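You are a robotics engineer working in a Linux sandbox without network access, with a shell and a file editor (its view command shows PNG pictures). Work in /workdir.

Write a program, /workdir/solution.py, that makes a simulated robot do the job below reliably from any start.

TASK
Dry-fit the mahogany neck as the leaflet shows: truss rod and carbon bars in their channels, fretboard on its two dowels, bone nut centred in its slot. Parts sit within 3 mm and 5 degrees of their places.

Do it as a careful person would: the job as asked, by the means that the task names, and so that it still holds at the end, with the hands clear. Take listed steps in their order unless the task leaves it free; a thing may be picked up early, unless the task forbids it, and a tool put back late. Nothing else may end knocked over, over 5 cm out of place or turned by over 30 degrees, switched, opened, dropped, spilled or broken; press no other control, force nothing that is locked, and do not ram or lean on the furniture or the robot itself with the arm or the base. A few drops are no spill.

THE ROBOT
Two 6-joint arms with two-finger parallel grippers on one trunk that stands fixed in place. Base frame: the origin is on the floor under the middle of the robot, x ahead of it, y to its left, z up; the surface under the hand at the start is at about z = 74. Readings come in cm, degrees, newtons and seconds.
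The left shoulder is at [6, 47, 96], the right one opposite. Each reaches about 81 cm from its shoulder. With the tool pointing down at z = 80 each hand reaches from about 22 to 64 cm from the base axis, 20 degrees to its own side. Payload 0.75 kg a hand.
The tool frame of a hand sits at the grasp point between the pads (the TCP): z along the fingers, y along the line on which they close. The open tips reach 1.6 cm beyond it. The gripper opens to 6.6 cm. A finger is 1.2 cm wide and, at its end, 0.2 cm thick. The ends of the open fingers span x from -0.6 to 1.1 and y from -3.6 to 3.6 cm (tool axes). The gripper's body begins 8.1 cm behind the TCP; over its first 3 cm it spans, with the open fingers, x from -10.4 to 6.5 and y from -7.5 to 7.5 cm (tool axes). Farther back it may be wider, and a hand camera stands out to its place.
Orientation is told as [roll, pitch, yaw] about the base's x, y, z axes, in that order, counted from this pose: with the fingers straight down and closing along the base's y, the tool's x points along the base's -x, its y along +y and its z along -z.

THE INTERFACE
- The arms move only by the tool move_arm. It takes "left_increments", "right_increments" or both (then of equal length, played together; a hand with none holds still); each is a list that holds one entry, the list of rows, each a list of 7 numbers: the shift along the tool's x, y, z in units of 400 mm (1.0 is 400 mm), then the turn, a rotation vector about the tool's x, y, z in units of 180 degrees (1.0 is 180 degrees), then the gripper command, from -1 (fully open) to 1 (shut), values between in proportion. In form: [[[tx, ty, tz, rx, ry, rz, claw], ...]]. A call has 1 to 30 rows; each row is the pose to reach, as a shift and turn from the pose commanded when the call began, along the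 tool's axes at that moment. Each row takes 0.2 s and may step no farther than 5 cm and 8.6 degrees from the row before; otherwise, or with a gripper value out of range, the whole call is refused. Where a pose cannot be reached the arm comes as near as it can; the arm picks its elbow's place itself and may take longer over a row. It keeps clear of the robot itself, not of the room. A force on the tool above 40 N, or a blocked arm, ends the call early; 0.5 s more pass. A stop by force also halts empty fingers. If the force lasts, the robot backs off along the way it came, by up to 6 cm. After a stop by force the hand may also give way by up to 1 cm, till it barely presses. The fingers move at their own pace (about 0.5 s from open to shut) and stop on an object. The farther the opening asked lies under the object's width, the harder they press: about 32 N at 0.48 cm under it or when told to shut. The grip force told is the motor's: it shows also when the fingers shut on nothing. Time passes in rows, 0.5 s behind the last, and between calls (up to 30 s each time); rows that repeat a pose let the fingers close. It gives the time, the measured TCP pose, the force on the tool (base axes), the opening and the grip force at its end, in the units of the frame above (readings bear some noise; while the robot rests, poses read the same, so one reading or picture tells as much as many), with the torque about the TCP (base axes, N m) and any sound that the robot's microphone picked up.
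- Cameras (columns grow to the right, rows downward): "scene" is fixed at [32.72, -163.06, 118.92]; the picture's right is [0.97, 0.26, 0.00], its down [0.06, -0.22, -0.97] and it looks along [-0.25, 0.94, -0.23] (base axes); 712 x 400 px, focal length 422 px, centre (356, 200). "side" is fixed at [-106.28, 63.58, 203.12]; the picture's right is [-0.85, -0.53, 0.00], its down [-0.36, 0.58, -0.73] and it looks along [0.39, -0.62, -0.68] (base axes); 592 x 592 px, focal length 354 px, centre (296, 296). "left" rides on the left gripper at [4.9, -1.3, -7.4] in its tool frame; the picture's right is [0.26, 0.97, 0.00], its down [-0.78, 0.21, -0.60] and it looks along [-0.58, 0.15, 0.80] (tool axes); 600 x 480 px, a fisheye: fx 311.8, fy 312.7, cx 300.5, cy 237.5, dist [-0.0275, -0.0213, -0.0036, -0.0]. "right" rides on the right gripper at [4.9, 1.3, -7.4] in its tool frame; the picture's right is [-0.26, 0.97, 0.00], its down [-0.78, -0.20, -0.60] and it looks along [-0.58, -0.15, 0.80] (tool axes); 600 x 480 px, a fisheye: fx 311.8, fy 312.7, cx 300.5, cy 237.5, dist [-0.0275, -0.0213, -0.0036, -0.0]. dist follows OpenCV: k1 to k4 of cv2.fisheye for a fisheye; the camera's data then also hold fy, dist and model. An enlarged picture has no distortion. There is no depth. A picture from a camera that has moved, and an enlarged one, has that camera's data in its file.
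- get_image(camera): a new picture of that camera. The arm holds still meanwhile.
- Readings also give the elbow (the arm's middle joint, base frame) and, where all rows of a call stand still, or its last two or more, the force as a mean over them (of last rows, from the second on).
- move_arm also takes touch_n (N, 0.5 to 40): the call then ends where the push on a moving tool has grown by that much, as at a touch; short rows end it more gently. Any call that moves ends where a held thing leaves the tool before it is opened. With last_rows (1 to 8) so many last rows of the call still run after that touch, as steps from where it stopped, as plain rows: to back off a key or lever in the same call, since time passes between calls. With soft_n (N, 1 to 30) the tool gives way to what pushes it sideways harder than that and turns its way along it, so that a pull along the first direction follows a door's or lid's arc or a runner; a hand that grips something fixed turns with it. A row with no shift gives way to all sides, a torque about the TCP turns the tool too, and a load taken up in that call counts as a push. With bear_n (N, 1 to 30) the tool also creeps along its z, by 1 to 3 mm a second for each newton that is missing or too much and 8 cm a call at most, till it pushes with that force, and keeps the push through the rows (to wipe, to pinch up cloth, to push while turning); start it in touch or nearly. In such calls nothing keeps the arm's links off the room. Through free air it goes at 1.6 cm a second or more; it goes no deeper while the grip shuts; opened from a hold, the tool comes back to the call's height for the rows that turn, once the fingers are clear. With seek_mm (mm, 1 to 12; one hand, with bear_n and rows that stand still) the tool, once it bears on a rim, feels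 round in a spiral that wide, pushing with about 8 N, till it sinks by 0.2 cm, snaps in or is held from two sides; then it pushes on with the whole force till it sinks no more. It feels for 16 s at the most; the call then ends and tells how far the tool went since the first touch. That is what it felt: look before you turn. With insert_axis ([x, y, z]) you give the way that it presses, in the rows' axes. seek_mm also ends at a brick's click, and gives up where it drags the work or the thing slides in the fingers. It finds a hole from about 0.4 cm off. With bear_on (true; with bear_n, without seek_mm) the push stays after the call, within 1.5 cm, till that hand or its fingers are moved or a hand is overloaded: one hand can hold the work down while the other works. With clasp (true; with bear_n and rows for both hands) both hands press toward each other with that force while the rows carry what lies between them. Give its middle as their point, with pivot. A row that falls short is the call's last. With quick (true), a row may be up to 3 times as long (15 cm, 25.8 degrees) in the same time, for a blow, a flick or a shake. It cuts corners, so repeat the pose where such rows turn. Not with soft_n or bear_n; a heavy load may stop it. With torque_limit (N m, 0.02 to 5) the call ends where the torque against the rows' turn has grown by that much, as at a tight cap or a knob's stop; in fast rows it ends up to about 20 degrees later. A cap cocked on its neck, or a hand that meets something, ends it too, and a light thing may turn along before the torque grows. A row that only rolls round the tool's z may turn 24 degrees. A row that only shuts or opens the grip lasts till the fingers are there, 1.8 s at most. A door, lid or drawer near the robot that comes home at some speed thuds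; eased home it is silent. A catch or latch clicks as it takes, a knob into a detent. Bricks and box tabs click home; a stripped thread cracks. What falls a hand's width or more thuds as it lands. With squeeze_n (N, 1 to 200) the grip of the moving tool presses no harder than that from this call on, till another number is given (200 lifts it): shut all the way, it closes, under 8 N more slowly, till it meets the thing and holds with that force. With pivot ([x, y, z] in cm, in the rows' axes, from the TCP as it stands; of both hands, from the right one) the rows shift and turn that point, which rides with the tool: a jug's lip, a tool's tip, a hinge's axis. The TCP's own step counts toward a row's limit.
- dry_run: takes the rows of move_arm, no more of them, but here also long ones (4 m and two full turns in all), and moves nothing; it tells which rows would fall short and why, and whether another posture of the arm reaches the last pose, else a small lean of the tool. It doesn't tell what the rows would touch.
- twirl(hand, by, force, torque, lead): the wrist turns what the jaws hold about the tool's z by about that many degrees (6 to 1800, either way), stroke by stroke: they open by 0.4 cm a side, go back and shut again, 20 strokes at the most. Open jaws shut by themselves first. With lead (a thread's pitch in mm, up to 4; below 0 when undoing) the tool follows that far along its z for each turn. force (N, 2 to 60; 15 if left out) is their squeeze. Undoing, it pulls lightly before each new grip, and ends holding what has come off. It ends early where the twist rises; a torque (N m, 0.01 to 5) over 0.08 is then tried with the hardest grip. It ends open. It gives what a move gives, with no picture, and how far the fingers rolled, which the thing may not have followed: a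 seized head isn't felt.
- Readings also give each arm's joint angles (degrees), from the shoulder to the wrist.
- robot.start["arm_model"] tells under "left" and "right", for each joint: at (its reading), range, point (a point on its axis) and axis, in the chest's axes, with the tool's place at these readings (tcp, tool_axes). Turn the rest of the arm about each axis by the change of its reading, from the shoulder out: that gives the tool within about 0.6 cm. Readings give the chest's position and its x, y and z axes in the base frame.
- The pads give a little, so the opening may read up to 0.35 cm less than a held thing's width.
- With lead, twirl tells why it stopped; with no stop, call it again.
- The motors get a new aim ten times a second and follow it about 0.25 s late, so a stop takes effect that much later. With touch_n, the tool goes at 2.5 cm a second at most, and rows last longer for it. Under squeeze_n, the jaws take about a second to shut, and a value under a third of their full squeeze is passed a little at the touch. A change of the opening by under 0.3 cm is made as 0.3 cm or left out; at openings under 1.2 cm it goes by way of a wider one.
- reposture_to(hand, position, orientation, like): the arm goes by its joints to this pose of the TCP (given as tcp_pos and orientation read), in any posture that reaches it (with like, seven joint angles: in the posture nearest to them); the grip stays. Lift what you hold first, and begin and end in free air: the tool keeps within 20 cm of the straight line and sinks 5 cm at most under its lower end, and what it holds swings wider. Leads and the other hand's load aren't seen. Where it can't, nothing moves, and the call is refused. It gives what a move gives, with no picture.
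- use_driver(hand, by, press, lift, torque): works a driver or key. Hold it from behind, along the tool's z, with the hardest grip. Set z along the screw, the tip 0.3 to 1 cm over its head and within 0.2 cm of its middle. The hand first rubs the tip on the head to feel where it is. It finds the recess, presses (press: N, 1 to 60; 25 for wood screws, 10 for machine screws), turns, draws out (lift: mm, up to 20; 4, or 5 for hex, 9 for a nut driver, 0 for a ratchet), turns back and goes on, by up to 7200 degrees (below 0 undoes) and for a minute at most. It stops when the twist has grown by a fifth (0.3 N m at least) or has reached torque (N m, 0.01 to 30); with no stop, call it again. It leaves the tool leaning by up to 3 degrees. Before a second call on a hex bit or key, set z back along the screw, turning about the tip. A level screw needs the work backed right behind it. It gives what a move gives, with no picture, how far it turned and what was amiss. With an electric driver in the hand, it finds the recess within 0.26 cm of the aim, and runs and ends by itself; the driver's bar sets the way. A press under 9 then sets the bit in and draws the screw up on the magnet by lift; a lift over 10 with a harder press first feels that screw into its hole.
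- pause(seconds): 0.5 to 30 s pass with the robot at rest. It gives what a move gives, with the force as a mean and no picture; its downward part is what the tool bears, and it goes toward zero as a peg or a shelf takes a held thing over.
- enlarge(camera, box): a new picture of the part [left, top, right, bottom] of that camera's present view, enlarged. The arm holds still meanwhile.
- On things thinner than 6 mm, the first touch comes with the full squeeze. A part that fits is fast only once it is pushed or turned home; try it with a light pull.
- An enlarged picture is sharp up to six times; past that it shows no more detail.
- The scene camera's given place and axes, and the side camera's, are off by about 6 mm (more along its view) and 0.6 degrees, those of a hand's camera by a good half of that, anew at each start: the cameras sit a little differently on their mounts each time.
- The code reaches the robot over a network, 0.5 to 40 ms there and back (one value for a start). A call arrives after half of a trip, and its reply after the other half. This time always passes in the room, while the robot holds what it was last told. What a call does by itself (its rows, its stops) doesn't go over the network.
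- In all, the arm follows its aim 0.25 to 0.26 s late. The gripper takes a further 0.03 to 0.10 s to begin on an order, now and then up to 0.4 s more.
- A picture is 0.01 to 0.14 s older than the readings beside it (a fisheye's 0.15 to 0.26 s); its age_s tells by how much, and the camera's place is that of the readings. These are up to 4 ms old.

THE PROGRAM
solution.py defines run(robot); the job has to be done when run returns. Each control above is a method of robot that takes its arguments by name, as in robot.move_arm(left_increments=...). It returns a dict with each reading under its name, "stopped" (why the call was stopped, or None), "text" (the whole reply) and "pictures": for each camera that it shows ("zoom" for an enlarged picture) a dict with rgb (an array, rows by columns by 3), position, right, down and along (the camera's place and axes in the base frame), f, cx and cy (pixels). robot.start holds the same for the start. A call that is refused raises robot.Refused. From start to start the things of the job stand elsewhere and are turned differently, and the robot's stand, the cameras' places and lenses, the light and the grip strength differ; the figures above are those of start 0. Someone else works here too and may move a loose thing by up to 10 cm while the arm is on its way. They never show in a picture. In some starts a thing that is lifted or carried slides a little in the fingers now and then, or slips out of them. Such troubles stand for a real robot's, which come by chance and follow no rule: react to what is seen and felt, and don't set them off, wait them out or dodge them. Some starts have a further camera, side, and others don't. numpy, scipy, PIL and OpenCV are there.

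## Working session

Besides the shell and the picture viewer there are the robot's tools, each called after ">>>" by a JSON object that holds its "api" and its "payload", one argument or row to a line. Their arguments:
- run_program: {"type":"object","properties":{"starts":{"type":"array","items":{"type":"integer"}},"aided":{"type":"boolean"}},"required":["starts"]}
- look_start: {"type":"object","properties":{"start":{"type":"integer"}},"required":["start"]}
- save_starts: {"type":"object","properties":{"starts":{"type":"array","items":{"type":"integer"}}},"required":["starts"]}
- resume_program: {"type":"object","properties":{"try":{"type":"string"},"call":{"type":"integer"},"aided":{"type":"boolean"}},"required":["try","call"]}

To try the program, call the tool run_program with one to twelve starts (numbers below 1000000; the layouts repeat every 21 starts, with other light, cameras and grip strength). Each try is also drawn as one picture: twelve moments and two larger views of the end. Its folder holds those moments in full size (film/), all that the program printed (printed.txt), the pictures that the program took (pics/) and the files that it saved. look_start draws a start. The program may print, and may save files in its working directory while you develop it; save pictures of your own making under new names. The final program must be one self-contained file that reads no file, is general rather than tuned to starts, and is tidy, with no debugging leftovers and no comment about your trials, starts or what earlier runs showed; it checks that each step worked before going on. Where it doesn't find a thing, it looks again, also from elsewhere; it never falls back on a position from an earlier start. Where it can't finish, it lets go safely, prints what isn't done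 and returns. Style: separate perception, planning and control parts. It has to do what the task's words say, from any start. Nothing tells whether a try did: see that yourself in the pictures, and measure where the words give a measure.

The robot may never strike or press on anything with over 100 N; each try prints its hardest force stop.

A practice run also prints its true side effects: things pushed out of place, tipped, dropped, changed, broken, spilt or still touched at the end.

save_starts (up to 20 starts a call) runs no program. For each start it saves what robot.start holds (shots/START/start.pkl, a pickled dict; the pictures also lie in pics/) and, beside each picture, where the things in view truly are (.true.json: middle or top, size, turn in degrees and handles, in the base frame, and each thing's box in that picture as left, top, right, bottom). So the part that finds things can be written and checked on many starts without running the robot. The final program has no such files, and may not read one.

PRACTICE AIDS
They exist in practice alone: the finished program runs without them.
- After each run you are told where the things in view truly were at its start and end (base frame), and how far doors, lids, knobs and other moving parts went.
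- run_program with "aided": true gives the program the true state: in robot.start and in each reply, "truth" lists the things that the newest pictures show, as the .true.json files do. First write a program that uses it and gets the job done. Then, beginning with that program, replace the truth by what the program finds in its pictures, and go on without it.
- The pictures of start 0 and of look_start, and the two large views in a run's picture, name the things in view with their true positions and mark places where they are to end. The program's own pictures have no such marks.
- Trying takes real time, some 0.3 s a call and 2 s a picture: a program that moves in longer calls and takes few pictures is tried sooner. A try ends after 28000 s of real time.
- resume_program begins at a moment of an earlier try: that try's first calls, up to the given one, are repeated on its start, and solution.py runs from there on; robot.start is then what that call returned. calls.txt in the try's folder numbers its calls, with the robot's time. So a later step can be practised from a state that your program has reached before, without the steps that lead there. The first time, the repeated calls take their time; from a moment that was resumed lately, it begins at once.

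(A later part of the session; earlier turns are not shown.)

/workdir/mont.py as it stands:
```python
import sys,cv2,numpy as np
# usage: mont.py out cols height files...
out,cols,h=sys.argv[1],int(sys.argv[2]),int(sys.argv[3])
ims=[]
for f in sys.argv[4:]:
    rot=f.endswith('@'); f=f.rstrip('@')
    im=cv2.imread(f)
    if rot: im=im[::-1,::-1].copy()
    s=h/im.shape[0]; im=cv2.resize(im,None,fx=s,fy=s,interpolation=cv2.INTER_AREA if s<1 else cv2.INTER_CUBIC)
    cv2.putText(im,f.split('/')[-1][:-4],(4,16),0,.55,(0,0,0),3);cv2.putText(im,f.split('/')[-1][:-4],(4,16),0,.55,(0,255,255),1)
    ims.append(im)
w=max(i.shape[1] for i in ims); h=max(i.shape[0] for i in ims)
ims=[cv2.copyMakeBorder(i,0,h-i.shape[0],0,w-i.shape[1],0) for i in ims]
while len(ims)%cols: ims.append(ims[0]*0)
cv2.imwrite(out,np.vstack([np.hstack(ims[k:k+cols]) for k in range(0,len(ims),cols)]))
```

```bash
cd /workdir; p=runs/009_start13/pics; python3 mont.py v/a.jpg 4 450 $(ls $p/*zoom.png | sed -n '1,2p;5,10p')
```

```text
(no output)
```

View /workdir/v/a.jpg

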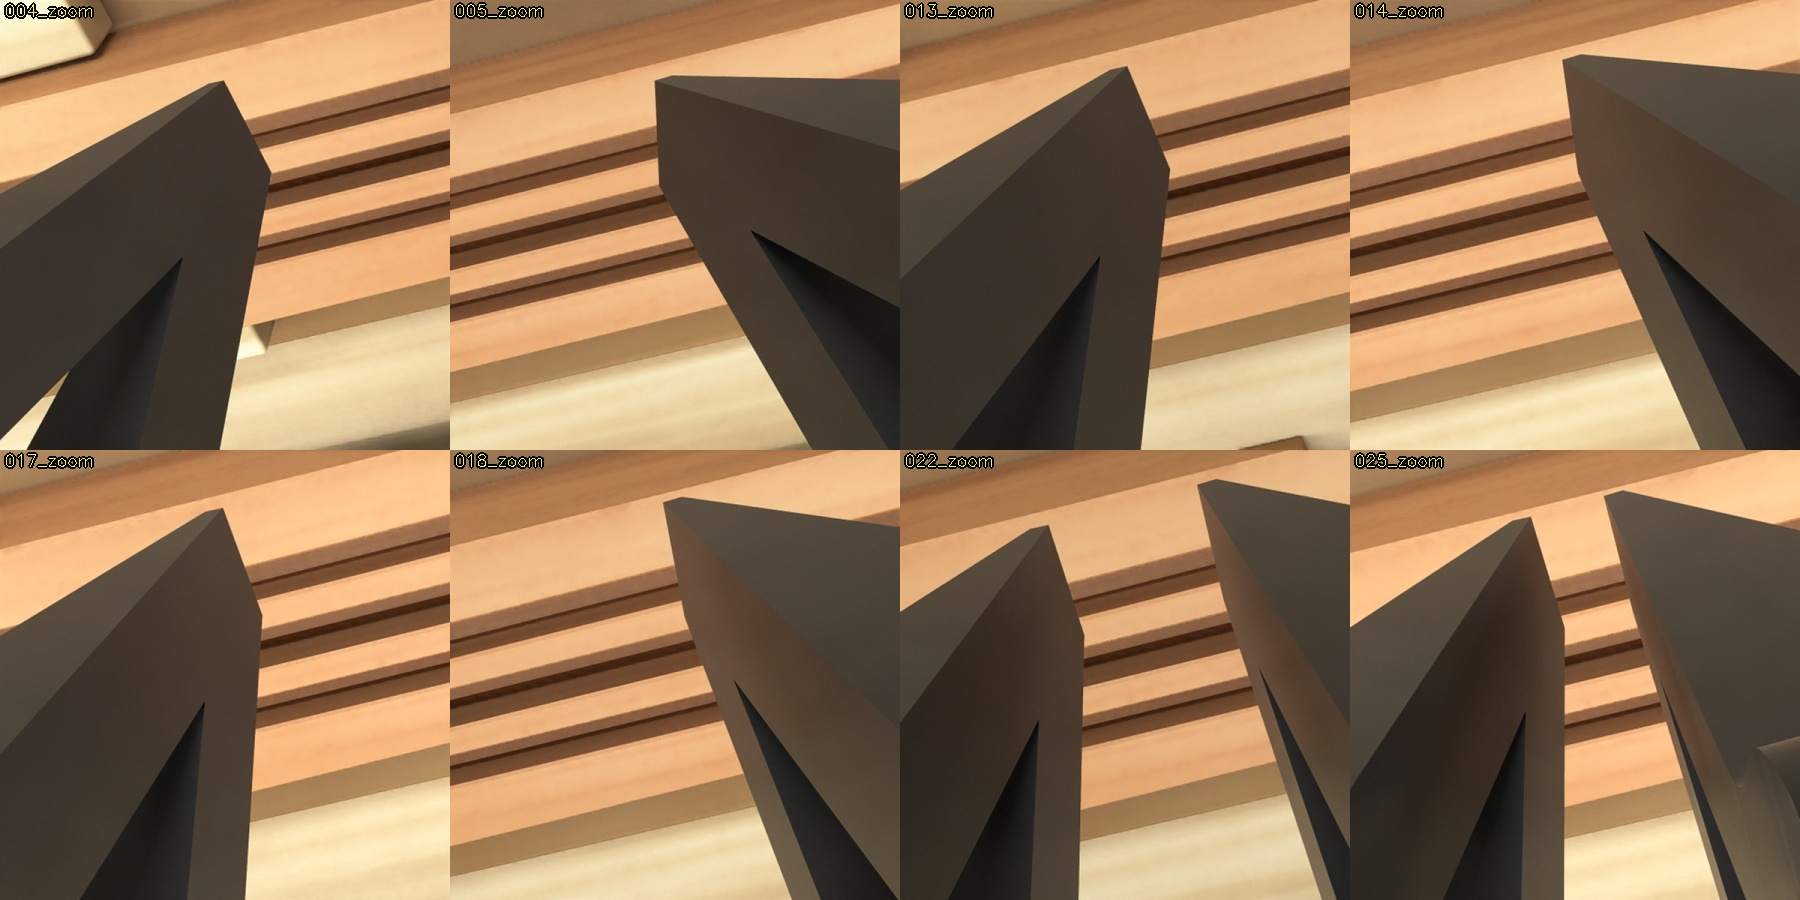

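```bash
cd /workdir; ls; ls exp runs shots; wc -l exp/*.py
```

```text
exp
mont.py
pics
runs
shots
solution.py
start0
v
exp:
arm_fit.py
ba.pkl
ba.py
base.py
e1.py
e2.py
e3.py
e4.py
e5.py
geo.py
vis.py

runs:
003_start0
004_start0
005_start3
006_start3
007_start3
008_start13
009_start13

shots:
0
1
10
11
12
13
14
15
16
17
18
19
2
20
3
4
5
6
7
8
9
   41 exp/arm_fit.py
   28 exp/ba.py
   91 exp/base.py
   22 exp/e1.py
   28 exp/e2.py
   19 exp/e3.py
   31 exp/e4.py
   10 exp/e5.py
  145 exp/geo.py
   14 exp/vis.py
  429 total
```

```bash
cd /workdir; cat exp/base.py; cat exp/geo.py
```

```text
import numpy as np, pickle, time, cv2
from scipy.spatial.transform import Rotation as Rot
np.set_printoptions(precision=3,suppress=True,linewidth=170)
R0=np.diag([-1.,1,-1])
def pose(p,R):
    T=np.eye(4);T[:3,:3]=R;T[:3,3]=p;return T
def rpy(r,p,y): return Rot.from_euler('xyz',[r,p,y],degrees=True).as_matrix()@R0
def inv(T): return pose(-T[:3,:3].T@T[:3,3],T[:3,:3].T)
def rv(R): return Rot.from_matrix(R).as_rotvec()
def ex(v): return Rot.from_rotvec(v).as_matrix()
def orth(R):
    u,_,v=np.linalg.svd(R);return u@v
class Kin:
    def __init__(s,m,chest):
        k=[0,1,3,4,5,6]
        s.q0=np.radians(np.array(m['at'])[k]); s.pt=np.array(m['point'])[k]+chest
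        a=np.array(m['axis'])[k]; s.ax=a/np.linalg.norm(a,axis=1)[:,None]
        s.T0=pose(np.array(m['tcp'])+chest,orth(np.array(m['tool_axes']).T))
        s.range=np.radians(np.array(m['range'])[k])
    def fk(s,q,jac=False):
        T=np.eye(4);P=[];A=[]
        for i in range(6):
            P.append(T[:3,:3]@s.pt[i]+T[:3,3]);A.append(T[:3,:3]@s.ax[i])
            R=ex(s.ax[i]*(q[i]-s.q0[i]));T=T@pose(s.pt[i]-R@s.pt[i],R)
        T=T@s.T0
        if not jac: return T
        A=np.array(A);return T,np.vstack([np.cross(A,T[:3,3]-np.array(P)).T,A.T])
    def ik(s,T,q):
        q=np.array(q,float)
        for _ in range(60):
            F,J=s.fk(q,True);e=np.r_[T[:3,3]-F[:3,3],rv(T[:3,:3]@F[:3,:3].T)]
            W=np.array([1,1,1,20,20,20.]);J=J*W[:,None];e=e*W
            d=np.linalg.solve(J.T@J+1e-3*np.eye(6),J.T@e);d*=min(1,.3/max(abs(d).max(),1e-9));q+=d
            if abs(d).max()<1e-7:break
        return q
LOG=[]
class Arm:
    def __init__(s,robot,h):
        s.r=robot;s.h=h;st=robot.start
        s.kin=Kin(st['arm_model'][h],np.array(st['chest position']))
        s.cmd=s.kin.T0.copy();s.g=-1.;s.read(st);s.qc=s.kin.q0.copy()
    def read(s,r):
        h=s.h;s.last=r
        s.T=pose(r[h+'_tcp_pos'],rpy(*r[h+'_orientation']));s.q=np.radians(np.array(r[h+'_joint angles'])[[0,1,3,4,5,6]])
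        s.F=np.array(r.get(h+'_mean force',r[h+'_ft_force']));s.w=r[h+'_grip_width']
    def send(s,Ts,g=None,**kw):
        if g is not None:s.g=g
        rows=[]
        for T in Ts:
            D=inv(s.cmd)@T;rows.append([float(v) for v in np.r_[D[:3,3]/40,rv(D[:3,:3])/np.pi,s.g]])
        r=s.r.move_arm(**{s.h+'_increments':[rows]},**kw);s.cmd=Ts[-1].copy();s.read(r);s.qc=s.kin.ik(s.cmd,s.q)
        LOG.append(dict(k='move',h=s.h,cmd=s.cmd.copy(),qc=s.qc.copy(),g=s.g,r={k:v for k,v in r.items() if k!='pictures'}))
        if r['stopped']:print('STOP',s.h,r['stopped'])
        return r
    def go(s,T,g=None,step=3,ang=7,hold=0,**kw):
        A=s.cmd;d=T[:3,3]-A[:3,3];w=rv(T[:3,:3]@A[:3,:3].T)
        n=int(max(1,np.ceil(np.linalg.norm(d)/step),np.ceil(np.degrees(np.linalg.norm(w))/ang)))
        Ts=[pose(A[:3,3]+d*k/n,ex(w*k/n)@A[:3,:3]) for k in range(1,n+1)]+[T]*hold
        for i in range(0,len(Ts),30): r=s.send(Ts[i:i+30],g,**kw)
        return r
    def to(s,p,o,g=None,**kw): return s.go(pose(p,rpy(*o)),g,**kw)
def pic(robot,cam,box=None,tag=''):
    r=robot.get_image(camera=cam) if box is None else robot.enlarge(camera=cam,box=[float(b) for b in box])
    p=list(r['pictures'].values())[0]
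    LOG.append(dict(k='pic',cam=cam,box=box,tag=tag,p=p));return p
def save(): pickle.dump(LOG,open('log.pkl','wb'))
SH={'left':np.array([6,47,96.]),'right':np.array([6,-47,96.])}
def tilted(p,yaw,tilt,h,about=None):
    d=np.array(p[:2])-SH[h][:2];a=np.arctan2(d[1],d[0]) if about is None else np.radians(about)
    return pose(p,ex(np.radians(tilt)*np.array([np.sin(a),-np.cos(a),0]))@rpy(0,0,yaw))
def reach(T,h): return np.linalg.norm(T[:3,3]-19.97*T[:3,2]-SH[h])
def jgo(A,T,g=None,hold=0):
    q1=A.kin.ik(T,A.qc);n=1
    while True:
        Ts=[A.kin.fk(A.qc+(q1-A.qc)*k/n) for k in range(n+1)]
        if all(np.linalg.norm(a[:3,3]-b[:3,3])<4 and np.linalg.norm(rv(a[:3,:3].T@b[:3,:3]))<.13 for a,b in zip(Ts,Ts[1:])):break
        n+=1
    Ts=Ts[1:]+[Ts[-1]]*hold
    for i in range(0,len(Ts),30): r=A.send(Ts[i:i+30],g)
    for k in r:
        if 'reach' in k:print(k,r[k])
    return r
def project(p,X):
    d=(np.atleast_2d(X)-p['position'])@np.array([p['right'],p['down'],p['along']]).T
    if p.get('model')=='fisheye':
        r=np.hypot(d[:,0],d[:,1]);t=np.arctan2(r,d[:,2]);k=p['dist'];td=t*(1+k[0]*t**2+k[1]*t**4+k[2]*t**6+k[3]*t**8)
        return np.c_[p['cx']+p['f']*td*d[:,0]/r,p['cy']+p['fy']*td*d[:,1]/r]
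    return np.c_[p['cx']+p['f']*d[:,0]/d[:,2],p['cy']+p['f']*d[:,1]/d[:,2]]
def zoom(robot,cam,p,X,half,tag=''):
    u=project(p,X)[0];H,W=p['rgb'].shape[:2]
    u=np.clip(u,half,[W-half,H-half]);return pic(robot,cam,[u[0]-half,u[1]-half,u[0]+half,u[1]+half],tag)
# offline edge model. frame: neck centre, z above the table
G0=dict(top=3.1,heel=-32.05,hw0=2.85,hw1=2.15,slot0=14.95,slot1=15.55,end=16.4,pk=-28.95,pkw=.5,cw=.35,cend=10.8,
 su=1.15,sw=.29,s0=-26.8,s1=9.3,du=1.25,d0=-29.3,d1=13.0,dr=.33,hz=2.3,tu=2.0,t0=21.5,t1=25.3,t2=29.1,tr=.5,
 jw=4.9,j0=-33.6,j1=33.6,jz=.9,bz=2.0,ba0=-26.9,ba1=-22.9,bau=4.0,bai=2.85,bb0=8.0,bb1=12.0,bbu=3.6,bbi=2.35,
 hb=-33.35,hbw=2.2,eb=33.4,ebi=32.15,ebw=1.5,hA=19.9,hAw=3.7,hB=30.3,hBw=3.4,hC=17.2,hCw=2.2,be0=-26.,be1=34.5,su2=3.8,sv0=-32.4,sv1=32.4)
def edges(g,step=.4):
    """samples: point, tangent, side (unit vector in the bright face, pointing to the bright side), name"""
    out=[]
    def seg(a,b,bright,name,trim=.15,st=step):
        a=np.array(a,float);b=np.array(b,float);l=np.linalg.norm(b-a)
        n=NS.setdefault((name,len(out)),max(2,int(l/st)))
        t=np.linspace(min(trim,l*.3),l-min(trim,l*.3),n)[:,None]/l
        out.append((a+(b-a)*t,np.tile((b-a)/l,(n,1)),np.tile(np.array(bright,float),(n,1)),name))
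    def circ(c,r,name,sign=1,n=14):
        a=np.arange(n)*2*np.pi/n;d=np.c_[np.cos(a),np.sin(a),0*a]
        out.append((np.array(c)+r*d,np.c_[-d[:,1],d[:,0],0*a],d*sign,name))
    z=g['top'];zc=z-.03
    for s in(-1,1):
        seg([s*g['hw0'],g['heel'],zc],[s*g['hw1'],g['slot0'],zc],[-s,0,0],'side')
        seg([s*g['pkw'],g['heel'],zc],[s*g['pkw'],g['pk'],zc],[s,0,0],'pocket')
        seg([s*g['cw'],g['pk'],zc],[s*g['cw'],g['cend'],zc],[s,0,0],'cchan')
        for k in(-1,1): seg([s*g['su']+k*g['sw'],g['s0'],zc],[s*g['su']+k*g['sw'],g['s1'],zc],[k,0,0],'schan')
        seg([s*g['su']-g['sw'],g['s0'],zc],[s*g['su']+g['sw'],g['s0'],zc],[0,-1,0],'send',st=.12)
        seg([s*g['su']-g['sw'],g['s1'],zc],[s*g['su']+g['sw'],g['s1'],zc],[0,1,0],'send',st=.12)
        seg([s*g['pkw'],g['heel'],zc],[s*g['hw0'],g['heel'],zc],[0,0,0],'heel')
        for t in('t0','t1','t2'):circ([s*g['tu'],g[t],g['hz']],g['tr'],'tuner')
        seg([s*g['jw'],g['j0'],g['jz']],[s*g['jw'],g['j1'],g['jz']],[s,0,0],'jigtop')
        seg([s*g['jw'],g['j0'],0],[s*g['jw'],g['j1'],0],[s,0,0],'jigfoot')
        for b in('ba','bb'):
            o,i,a0,a1=g[b+'u'],g[b+'i'],g[b+'0'],g[b+'1']
            seg([s*o,a0,g['bz']],[s*o,a1,g['bz']],[-s,0,0],'block',.3)
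            seg([s*i,a0,g['bz']],[s*i,a1,g['bz']],[s,0,0],'blockin',.3)
            seg([s*o,a0,g['bz']],[s*i,a0,g['bz']],[0,1,0],'block',.25,.2)
            seg([s*o,a1,g['bz']],[s*i,a1,g['bz']],[0,-1,0],'block',.25,.2)
        seg([s*g['hbw'],g['hb'],g['bz']],[s*g['hbw'],g['heel']-.1,g['bz']],[-s,0,0],'block',.25,.2)
        seg([s*g['ebw'],g['eb'],g['bz']],[s*g['ebw'],g['ebi'],g['bz']],[-s,0,0],'block',.25,.2)
        seg([s*g['hAw'],g['hA'],g['hz']],[s*g['hBw'],g['hB'],g['hz']],[-s,0,0],'head',1)
        seg([s*g['hAw'],g['hA'],g['hz']],[s*g['hCw'],g['hC'],g['hz']],[-s,0,0],'head',.6)
    seg([-g['hbw'],g['hb'],g['bz']],[g['hbw'],g['hb'],g['bz']],[0,1,0],'block',.3)
    seg([-g['ebw'],g['eb'],g['bz']],[g['ebw'],g['eb'],g['bz']],[0,-1,0],'block',.3)
    seg([-g['cw'],g['cend'],zc],[g['cw'],g['cend'],zc],[0,1,0],'cend',st=.12)
    for k,s in(('j0',-1),('j1',1)):
        seg([-g['jw'],g[k],g['jz']],[g['jw'],g[k],g['jz']],[0,s,0],'jigtop')
        seg([-g['jw'],g[k],0],[g['jw'],g[k],0],[0,s,0],'jigfoot')
    seg([-2,g['slot0'],zc],[2,g['slot0'],zc],[0,-1,0],'slot');seg([-2,g['slot1'],zc],[2,g['slot1'],zc],[0,1,0],'slot')
    seg([-2,g['end'],zc],[2,g['end'],zc],[0,-1,0],'end')
    for d in('d0','d1'):circ([g['du'],g[d],zc],g['dr'],'dhole')
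    seg([g['be0'],-40,0],[g['be0'],32,0],[1,0,0],'bench',st=1.5)
    seg([g['be0'],g['be1'],0],[25,g['be1'],0],[0,-1,0],'bench',st=1.5)
    return [np.vstack([o[k] for o in out]) for k in range(3)]+[np.concatenate([[o[3]]*len(o[0]) for o in out])]
NS={}
def hidden(C,X,g):
    """self occlusion: neck body and head as prisms"""
    hid=np.zeros(len(X),bool)
    for z in np.linspace(.95,g['top']-.08,8):
        t=(z-X[:,2])/(C[2]-X[:,2]);P=X+t[:,None]*(C-X)
        w=np.interp(P[:,1],[g['heel'],g['slot0'],g['hC'],g['hA'],g['hB'],32.05],[g['hw0'],g['hw1'],g['hCw'],g['hAw'],g['hBw'],1])
        zt=np.where(P[:,1]<g['end'],g['top'],g['hz'])
        hid|=(z>X[:,2]+.1)&(abs(P[:,0])<w+.15)&(abs(P[:,1])<32.2)&(z<zt)
    return hid
class Cam:
    def __init__(s,p):
        s.p=p;s.T=pose(p['position'],orth(np.array([p['right'],p['down'],p['along']]).T));s.fish=p.get('model')=='fisheye'
        rgb=p['rgb'].astype(np.float32);s.H,s.W=rgb.shape[:2];s.f=p['f']
        s.L=np.sqrt(rgb@np.float32([.3,.5,.2]))
        dark=(cv2.GaussianBlur(rgb,(0,0),1.5).max(2)<75).astype(np.uint8)
        k=cv2.getStructuringElement(cv2.MORPH_ELLIPSE,(21,21) if s.fish else (61,61))
        big=cv2.morphologyEx(dark,cv2.MORPH_OPEN,k);s.bad=cv2.dilate(cv2.dilate(big,k)&dark|big,np.ones((9,9),np.uint8))
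    def proj(s,X,T=None):
        T=s.T if T is None else T;p=s.p;d=(X-T[:3,3])@T[:3,:3]
        if s.fish:
            r=np.hypot(d[:,0],d[:,1])+1e-12;t=np.arctan2(r,d[:,2]);k=p['dist'];tt=np.minimum(t,1.35);td=t*(1+k[0]*tt**2+k[1]*tt**4+k[2]*tt**6)
            return np.c_[p['cx']+p['f']*td*d[:,0]/r,p['cy']+p['fy']*td*d[:,1]/r]-FO
        z=np.maximum(d[:,2],1e-3);return np.c_[p['cx']+p['f']*d[:,0]/z,p['cy']+p['f']*d[:,1]/z]-.5
    def sample(s,im,u,mode=cv2.INTER_LINEAR):
        u=u.astype(np.float32);sh=u.shape[:-1];u=u.reshape(len(u),-1,2)
        return cv2.remap(im,u[...,0],u[...,1],mode,borderMode=cv2.BORDER_REPLICATE).reshape(*sh,*im.shape[2:])
FO=np.array([.5,.5])
def visible(c,E,g,T):
    X,Tn,B,N=E;C=T[:3,3];u=c.proj(X,T)
    ok=(u[:,0]>4)&(u[:,0]<c.W-5)&(u[:,1]>4)&(u[:,1]<c.H-5)&~hidden(C,X,g)
    face=((C-X)*B).sum(1)>0
    ok&=~((N=='jigtop')&face)&~((N=='jigfoot')&~face)&~((N=='side')&face)&~((N=='head')&face)
    ok&=np.linalg.norm(X-C,axis=1)<60
    ok[ok]&=c.sample(c.bad,u[ok],cv2.INTER_NEAREST)==0 if ok.any() else True
    return ok
def measure(c,E,ok,T,rng):
    X,Tn,B,N=[e[ok] for e in E];u=c.proj(X,T);t=c.proj(X+.01*Tn,T)-u;t/=np.linalg.norm(t,axis=1)[:,None]
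    n=np.c_[-t[:,1],t[:,0]];b=((c.proj(X+.01*B,T)-u)*n).sum(1);n*=np.where(b<0,-1,1)[:,None]
    o=np.arange(-rng-2,rng+2.01,.5);a=np.array([-1.5,0,1.5])
    pr=c.sample(c.L,u[:,None,None]+o[None,:,None,None]*n[:,None,None]+a[None,None,:,None]*t[:,None,None]).mean(2)
    d=gaussian_filter1d(pr,1.6,axis=1,order=1)*2
    free=np.abs(B).sum(1)==0;d[free]=abs(d[free])
    sc=d*np.exp(-.5*(o/(rng*.8))**2);sc[:,:4]=-1;sc[:,-4:]=-1
    pk=np.zeros_like(d,bool);pk[:,1:-1]=(d[:,1:-1]>d[:,:-2])&(d[:,1:-1]>=d[:,2:]);sc[~pk]=-1
    k=sc.argmax(1).clip(1,len(o)-2);i=np.arange(len(k));y0,y1,y2=d[i,k-1],d[i,k],d[i,k+1]
    off=o[k]+.5*np.clip(.5*(y0-y2)/np.minimum(y0-2*y1+y2,-1e-9),-1,1)
    good=(sc[i,k]>0)&(y1>.12)
    return np.flatnonzero(ok)[good],(u+off[:,None]*n)[good],n[good],y1[good]
def move(T,x,c):
    R=ex(x[3:]);return pose(c+R@(T[:3,3]-c)+x[:3],R@T[:3,:3])
def fit(cams,E,g,T,T0,ranges,sig=(1.5,.08)):
    for rng in ranges:
        M=[]
        for c in cams:
            ok=visible(c,E,g,T);r=rng*c.f/312
            M.append(measure(c,E,ok,T,max(r,2.5)) if ok.sum()>3 else None)
        def res(T): return np.concatenate([((c.proj(E[0][m[0]],T)-m[1])*m[2]).sum(1)*(312/c.f)**.7 for c,m in zip(cams,M) if m])
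        if not any(M):return T,0,9
        for it in range(4):
            r=res(T);J=np.array([(res(move(T,e*1e-4,T[:3,3]))-r)/1e-4 for e in np.eye(6)]).T
            s=max(rng*.35*.7**it,.3);w=1/(1+(r/s)**2)/s**2*.1
            P=np.repeat(1/np.array(sig)**2,3);e0=np.r_[T[:3,3]-T0[:3,3],rv(T[:3,:3]@T0[:3,:3].T)]
            T=move(T,-np.linalg.solve(J.T@(J*w[:,None])+np.diag(P),J.T@(w*r)+P*e0),T[:3,3])
    r=res(T);nv=sum(visible(c,E,g,T).sum() for c in cams)
    return T,(abs(r)<1).sum()/nv,np.median(abs(r))
def coarse(c,E,g,T,yaws,rolls,shift=4,res=.15):
    best=(-1,T);xr=np.arange(-8-shift,8+shift,res);yr=np.arange(-38-shift,38+shift,res);m=int(shift/res)
    P=np.stack([*np.meshgrid(xr,yr,indexing='ij'),np.full((len(xr),len(yr)),g['top'])],-1)
    ok=visible(c,E,g,T)|True;ok&=~hidden(T[:3,3],E[0],g)&(E[3]!='bench');C=T[:3,3]
    face=((C-E[0])*E[2]).sum(1)>0;N=E[3];ok&=~((N=='jigtop')&face)&~((N=='jigfoot')&~face)&~((N=='side')&face)
    X=E[0][ok];Q=C+(X-C)*((g['top']-C[2])/(X[:,2]-C[2]))[:,None]
    ij=np.round((Q[:,:2]-[xr[m],yr[m]])/res).astype(int);sh=(len(xr)-2*m,len(yr)-2*m);k=(ij>=0).all(1)&(ij<sh).all(1)
    tm=np.zeros((*sh,2),np.float32);np.add.at(tm,(ij[k,0],ij[k,1]),E[2][ok][k,:2]*[1,3])
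    for a in yaws:
        for b in rolls:
            T1=move(T,np.r_[0,0,0,np.radians([b,0,a])],C);u=c.proj(P.reshape(-1,3),T1).reshape(*P.shape[:2],2)
            I=cv2.GaussianBlur(c.sample(c.L,u),(0,0),1.2);v=(c.sample(c.bad,u,cv2.INTER_NEAREST)==0)&(u[...,0]>0)&(u[...,0]<c.W)&(u[...,1]>0)&(u[...,1]<c.H)
            Gd=np.stack(np.gradient(I),-1);Gd=(Gd/(np.linalg.norm(Gd,axis=2,keepdims=True)+.15)*v[...,None]).astype(np.float32)
            S=cv2.matchTemplate(Gd,tm,cv2.TM_CCORR);_,s,_,l=cv2.minMaxLoc(S)
            if s>best[0]:T1[:2,3]-=np.array([l[1]-m,l[0]-m])*res;best=(s,T1)
    return best[1]
def draw(c,E,g,T,scale=1):
    im=cv2.resize(np.ascontiguousarray(c.p['rgb'][...,::-1]),None,fx=scale,fy=scale,interpolation=cv2.INTER_CUBIC)
    for u in c.proj(E[0][visible(c,E,g,T)],T): cv2.circle(im,tuple(np.round(((u+.5)*scale-.5)*16).astype(int)),14,(0,255,0),-1,cv2.LINE_AA,4)
    return im
from scipy.ndimage import gaussian_filter1d
def stations(L):
    S=[];last={}
    for e in L:
        if e['k']=='move':last[e['h']]=e;cur=None
        if e['k']=='pic' and e['cam'] in('left','right') and e['tag']!='grip':
            if e['box'] is None:cur=dict(h=e['cam'],mv=last.get(e['cam']),cams=[]);S.append(cur)
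            cur['cams'].append(Cam(e['p']))
    return S
```

```bash
cd /workdir; cat exp/ba.py exp/arm_fit.py exp/e4.py exp/e5.py; python3 -c "
import pickle;g=pickle.load(open('exp/ba.pkl','rb'));print({k:round(float(v),3) for k,v in g[0].items()})"; cat shots/0/pics/*side.true.json | head -c 5000
```

```text
for f in ('base','vis','geo'):exec(open(f'exp/{f}.py').read())
L=pickle.load(open('runs/005_start3/log.pkl','rb'));S=stations(L);g=dict(G0);g['be1']=35.4;g['be0']=-25;E=edges(g)
Ts=pickle.load(open('/tmp/poses.pkl','rb'))
free=[k for k in g if k not in('top','heel','slot0','su2','sv0','sv1')]
for outer,rng in enumerate([6,4,3,2,1.5,1.2,1]):
    E=edges(g);dE=[(edges({**g,k:g[k]+1e-3})[0]-E[0])/1e-3 for k in free]
    H=np.eye(len(free))*4.;b=np.zeros(len(free));keep=[];allr=[];alln=[]
    for i,s in enumerate(S):
        T=Ts[i];rs=[];Jp=[];Jg=[]
        for c in s['cams']:
            ok=visible(c,E,g,T)
            if ok.sum()<4:continue
            k,u,n,a=measure(c,E,ok,T,max(2.5,rng*c.f/312*(1 if c.fish else .7)));X=E[0][k];sc=(312/c.f)**.7
            f=lambda X,T:((c.proj(X,T)-u)*n).sum(1)*sc
            r=f(X,T);rs.append(r);allr.append(r);alln.append(E[3][k])
            Jp.append(np.array([(f(X,move(T,e*1e-4,T[:3,3]))-r)/1e-4 for e in np.eye(6)]).T)
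            JX=np.array([(f(X+e*1e-4,T)-r)/1e-4 for e in np.eye(3)]).T
            Jg.append(np.array([(JX*d[k]).sum(1) for d in dE]).T)
        r=np.concatenate(rs);Jp=np.vstack(Jp);Jg=np.vstack(Jg);sg=max(.25,rng*.3);w=1/(1+(r/sg)**2)/sg**2
        A=Jp.T@(Jp*w[:,None])+np.diag([10]*3+[1e3]*3);B=Jp.T@(Jg*w[:,None]);Ai=np.linalg.inv(A);bp=Jp.T@(w*r)
        H+=Jg.T@(Jg*w[:,None])-B.T@Ai@B;b+=Jg.T@(w*r)-B.T@Ai@bp;keep.append((Ai,B,bp))
    dg=-np.linalg.solve(H,b)
    for k,d in zip(free,dg):g[k]+=d
    for i,(Ai,B,bp) in enumerate(keep):Ts[i]=move(Ts[i],-Ai@(bp+B@dg),Ts[i][:3,3])
    allr=np.concatenate(allr);alln=np.concatenate(alln);print(outer,np.median(abs(allr)))
print({k:round(float(v),3) for k,v in g.items()})
for n in np.unique(alln):r=allr[alln==n];print(n,len(r),'%.2f %.2f'%(np.median(r),np.median(abs(r))),end=' | ')
pickle.dump((g,Ts),open('exp/ba.pkl','wb'))
for f in ('base','vis','geo'):exec(open(f'exp/{f}.py').read())
from scipy.optimize import least_squares
L=pickle.load(open('runs/005_start3/log.pkl','rb'));S=stations(L);g,Ts=pickle.load(open('exp/ba.pkl','rb'));st=L[0]['s']
def links(kin,q):
    T=np.eye(4);P=[];A=[]
    for i in range(6):
        P.append(T[:3,:3]@kin.pt[i]+T[:3,3]);A.append(T[:3,:3]@kin.ax[i]);R=ex(kin.ax[i]*(q[i]-kin.q0[i]));T=T@pose(kin.pt[i]-R@kin.pt[i],R)
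    return np.array(P),np.array(A),T@kin.T0
def grav(kin,q):
    P,A,T=links(kin,q);m=[(.8,(P[1]+P[2])/2+.2*(P[2]-P[1]),1),(.35,(P[2]+P[3])/2,2),(.4,(P[3]+P[4])/2,3),(.1,P[5],4),(.65,T[:3,3]-11*T[:3,2]-1.0*T[:3,0],5)]
    return np.array([sum(np.cross(c-P[j],[0,0,-9.81*mm])@A[j] for mm,c,k in m if k>=j) for j in range(6)])/100
for h in('right','left'):
    kin=Kin(st['arm_model'][h],np.array(st['chest position']));D=[]
    prev=None
    for s,T in zip(S,Ts):
        if s['h']!=h:continue
        r=s['mv']['r'];q=np.radians(np.array(r[h+'_joint angles'])[[0,1,3,4,5,6]]);Tr=pose(r[h+'_tcp_pos'],rpy(*r[h+'_orientation']))
        D.append(dict(q=q,Tc=s['cams'][0].T,T=pose(T[:3,3]+[48,-20.4,74],T[:3,:3]),X=inv(Tr)@s['cams'][0].T,dq=np.sign(q-prev) if prev is not None else 0*q));prev=q
    X=np.mean([d['X'] for d in D],0);X[:3,:3]=orth(X[:3,:3]);print(h,'mount',X[:3,3],np.std([d['X'][:3,3] for d in D],0))
    for d in D:d['q']=kin.ik(d['Tc']@inv(X),d['q']);d['tau']=grav(kin,d['q'])
    print('tau range',np.min([d['tau'] for d in D],0),np.max([d['tau'] for d in D],0))
    def feats(d,mode):
        F=[np.eye(6)]
        if 'g' in mode:F.append(np.diag(d['tau'])[:,1:5])
        if 'b' in mode:F.append(np.diag(d['dq']))
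        if 's' in mode:F.append(np.diag(np.tanh(d['tau']/.05))[:,3:6])
        if 'l' in mode:F.append(np.diag(d['q']-D[0]['q']))
        if 'e' in mode:F+= [np.diag(np.sin(d['q'])),np.diag(np.cos(d['q']))]
        return np.hstack(F)
    for mode in('','g','gb','gs','gl','gB','gbs','gbsl','gbse','gbslB'):
        def res(x,full=False):
            M=X@pose(x[:3],ex(np.radians(x[3:6])));B=pose(x[6:9],ex(np.radians(np.r_[x[9:11],0]))) if 'B' in mode else np.eye(4);o=[]
            for d in D:
                T=B@kin.fk(d['q']+np.radians(feats(d,mode)@x[11:]))@M
                Tt,Td=T@inv(X),d['T']@inv(X)
                o.append(np.r_[Tt[:3,3]-Td[:3,3],np.degrees(rv(T[:3,:3]@d['T'][:3,:3].T))*.4])
            if full:return np.array(o)
            return np.r_[np.ravel(o),x[:6]*.1,x[6:11]*.05,x[11:]*.01]
        x=least_squares(res,np.zeros(11+feats(D[0],mode).shape[1]),loss='soft_l1',f_scale=.05).x;r=res(x,True)
        print(mode.ljust(6),'med',np.median(abs(r),0)*[1,1,1,2.5,2.5,2.5],'rms',r.std(0)*[1,1,1,2.5,2.5,2.5])
        if mode in('g','gbs','gbslB'):print('     mount',x[:6],'base',x[6:11],'off',x[11:17],'rest',x[17:])
def est(a):
    q=a.q.copy();W=np.r_[[1/.008]*3,[1/np.radians(.045)]*3];w=1/np.radians(.045)
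    for _ in range(2):
        F,J=a.kin.fk(q,True);e=np.r_[a.T[:3,3]-F[:3,3],rv(a.T[:3,:3]@F[:3,:3].T)]
        q+=np.linalg.lstsq(np.vstack([J*W[:,None],np.eye(6)*w]),np.r_[e*W,(a.q-q)*w],rcond=None)[0]
    return q
def run(robot):
    R=Arm(robot,'right')
    T=tilted([50,-25,86],90,10,'right',90);jgo(R,T);q0=R.qc.copy();fk=R.kin.fk;rad=np.radians;deg=np.degrees
    lag=[]
    for s in(1,-1,1,-1):
        R.send([fk(q0-rad(1.5*s))]*3+[fk(q0)]*2);lag.append(deg(q0-est(R)))
        F=R.F;J=R.kin.fk(R.q,True)[1];print('lag',lag[-1],J.T@np.r_[np.array(F)/100,R.last['right_torque']])
    b=rad(np.mean(lag,0));f=(lag[0]+lag[2]-lag[1]-lag[3])/4;print('bias',deg(b),'fric',f)
    R.send([fk(est(R)+b)]*3)
    for i in range(3):q=est(R);R.send([R.cmd]*3);print('still',deg(est(R)-q))
    for n in(1,2):
      for A in np.arange(.2,1.5,.15):
        o=[]
        for s in(1,-1):
            q=est(R);R.send([fk(q+b+s*rad(f+A))]*n+[fk(q+b)]);o.append(deg(est(R)-q)*s);R.send([fk(est(R)+b)])
        print('pulse',n,'%.2f'%A,o[0].round(2),o[1].round(2))
    for A in np.arange(.1,1.2,.1):
        o=[]
        for s in(1,-1):
            q=est(R);R.send([fk(q+b+s*rad(f+A))]);o.append(deg(est(R)-q)*s);R.send([fk(est(R)+b)])
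        print('step %.2f'%A,o[0].round(2),o[1].round(2))
    rng=np.random.default_rng(0)
    for dec,n in((.75,8),(.87,14)):
      for rep in range(6):
        q=est(R)+rad(rng.uniform(-.5,.5,6));R.send([fk(q+b+rad(f+.4*dec**k*2-.0)*(-1)**k*.9) for k in range(n)]+[fk(q+b)]);print('dither',deg(est(R)-q).round(2),R.T[:3,3]-fk(q)[:3,3])
def run(robot):
    for h,s in(('right',-1),('left',1)):
        a=Arm(robot,h);jgo(a,tilted([38,-20 if s<0 else 10,86],0,0,h),hold=3)
        for w in(6.6,5.2,3.8,2.4,1.2,.5):
            a.go(a.cmd,1-w/3.3,hold=4);p=pic(robot,h,tag='f');LOG[-1]['w']=a.w;LOG[-1]['T']=a.T
            if w>2:
                for k in(-1,1):zoom(robot,h,p,(a.T@[0,k*w/2,1.,1])[:3],55,'f');LOG[-1]['w']=a.w;LOG[-1]['T']=a.T;LOG[-1]['side']=k
            else:zoom(robot,h,p,(a.T@[0,0,1.,1])[:3],55,'f');LOG[-1]['w']=a.w;LOG[-1]['T']=a.T;LOG[-1]['side']=0
        jgo(a,tilted([30,40*s,100],0,0,h))
    save()
{'top': 3.1, 'heel': -32.05, 'hw0': 2.906, 'hw1': 2.163, 'slot0': 14.95, 'slot1': 15.594, 'end': 16.345, 'pk': -28.742, 'pkw': 0.52, 'cw': 0.324, 'cend': 11.013, 'su': 1.153, 'sw': 0.284, 's0': -26.652, 's1': 9.514, 'du': 1.251, 'd0': -29.212, 'd1': 13.15, 'dr': 0.278, 'hz': 2.337, 'tu': 2.011, 't0': 21.375, 't1': 25.202, 't2': 29.028, 'tr': 0.46, 'jw': 4.991, 'j0': -34.045, 'j1': 34.035, 'jz': 0.889, 'bz': 2.028, 'ba0': -27.08, 'ba1': -23.062, 'bau': 4.275, 'bai': 2.835, 'bb0': 7.92, 'bb1': 11.934, 'bbu': 3.735, 'bbi': 2.276, 'hb': -33.409, 'hbw': 2.187, 'eb': 33.796, 'ebi': 32.077, 'ebw': 1.497, 'hA': 19.878, 'hAw': 3.715, 'hB': 30.297, 'hBw': 3.152, 'hC': 17.141, 'hCw': 2.342, 'be0': -25.701, 'be1': 36.053, 'su2': 3.8, 'sv0': -32.4, 'sv1': 32.4}
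{"time_s": 0.0, "things": [{"name": "blue truss rod", "centre": [42.0, -28.9, 75.8], "size": [42.8, 0.9, 0.9], "yaw": -89.0, "tilt": 0, "foot_top_z": [75.4, 76.3], "box": [132, 262, 179, 297]}, {"name": "carbon bar", "centre": [33.6, -29.0, 75.7], "size": [36.0, 0.5, 0.6], "yaw": -89.0, "tilt": 0, "foot_top_z": [75.4, 76.0], "box": [148, 263, 196, 299]}, {"name": "carbon bar", "centre": [37.8, -28.9, 75.7], "size": [36.0, 0.5, 0.6], "yaw": -89.0, "tilt": 0, "foot_top_z": [75.4, 76.0], "box": [143, 268, 180, 296]}, {"name": "dotted fretboard", "centre": [63.4, -23.4, 75.7], "size": [47.0, 5.8, 0.6], "yaw": -89.0, "tilt": 0, "foot_top_z": [75.4, 76.0], "box": [93, 246, 164, 292]}, {"name": "black dowel", "centre": [33.5, -0.2, 74.9], "size": [0.6, 0.6, 1.8], "yaw": -146.0, "tilt": 0, "foot_top_z": [74.0, 75.8]}, {"name": "black dowel", "centre": [32.4, 2.4, 74.9], "size": [0.6, 0.6, 1.8], "yaw": 121.0, "tilt": 0, "foot_top_z": [74.0, 75.8]}, {"name": "bone top nut", "centre": [46.0, 16.7, 74.6], "size": [4.3, 0.5, 1.2], "yaw": 89.0, "tilt": 0, "foot_top_z": [74.0, 75.2]}, {"name": "dowel block", "centre": [39.5, 9.0, 75.0], "size": [9.0, 9.0, 2.0], "yaw": -90.0, "tilt": 0, "foot_top_z": [74.0, 76.0], "box": [95, 308, 123, 328]}, {"name": "rod rest", "centre": [37.8, -28.9, 74.8], "size": [28.0, 11.2, 1.6], "yaw": -89.0, "tilt": 0, "foot_top_z": [74.0, 75.6], "box": [143, 264, 181, 297]}, {"name": "mahogany neck", "centre": [53.0, -15.4, 76.0], "size": [64.1, 7.4, 2.2], "yaw": -90.0, "tilt": 0, "foot_top_z": [74.9, 77.1], "box": [76, 250, 177, 318]}, {"name": "gold speed knob", "centre": [43.5, -57.3, 76.5], "size": [2.5, 2.4, 1.4], "yaw": 90.0, "tilt": 0, "foot_top_z": [75.8, 77.2]}, {"name": "gold speed knob", "centre": [37.7, -57.3, 76.5], "size": [2.5, 2.4, 1.4], "yaw":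 90.0, "tilt": 0, "foot_top_z": [75.8, 77.2]}, {"name": "thumbwheel post", "centre": [49.3, -57.5, 76.5], "size": [1.8, 1.8, 2.6], "yaw": 90.0, "tilt": 0, "foot_top_z": [75.2, 77.8]}, {"name": "tailpiece stud", "centre": [54.5, -57.5, 76.3], "size": [1.4, 1.4, 3.0], "yaw": 90.0, "tilt": 0, "foot_top_z": [74.8, 77.7]}, {"name": "cream switch tip", "centre": [43.5, -62.5, 77.0], "size": [1.0, 1.0, 1.7], "yaw": 90.0, "tilt": 0, "foot_top_z": [76.2, 77.9]}, {"name": "gold speed knob", "centre": [37.7, -62.5, 76.5], "size": [2.5, 2.4, 1.4], "yaw": 90.0, "tilt": 0, "foot_top_z": [75.8, 77.2]}]}
```

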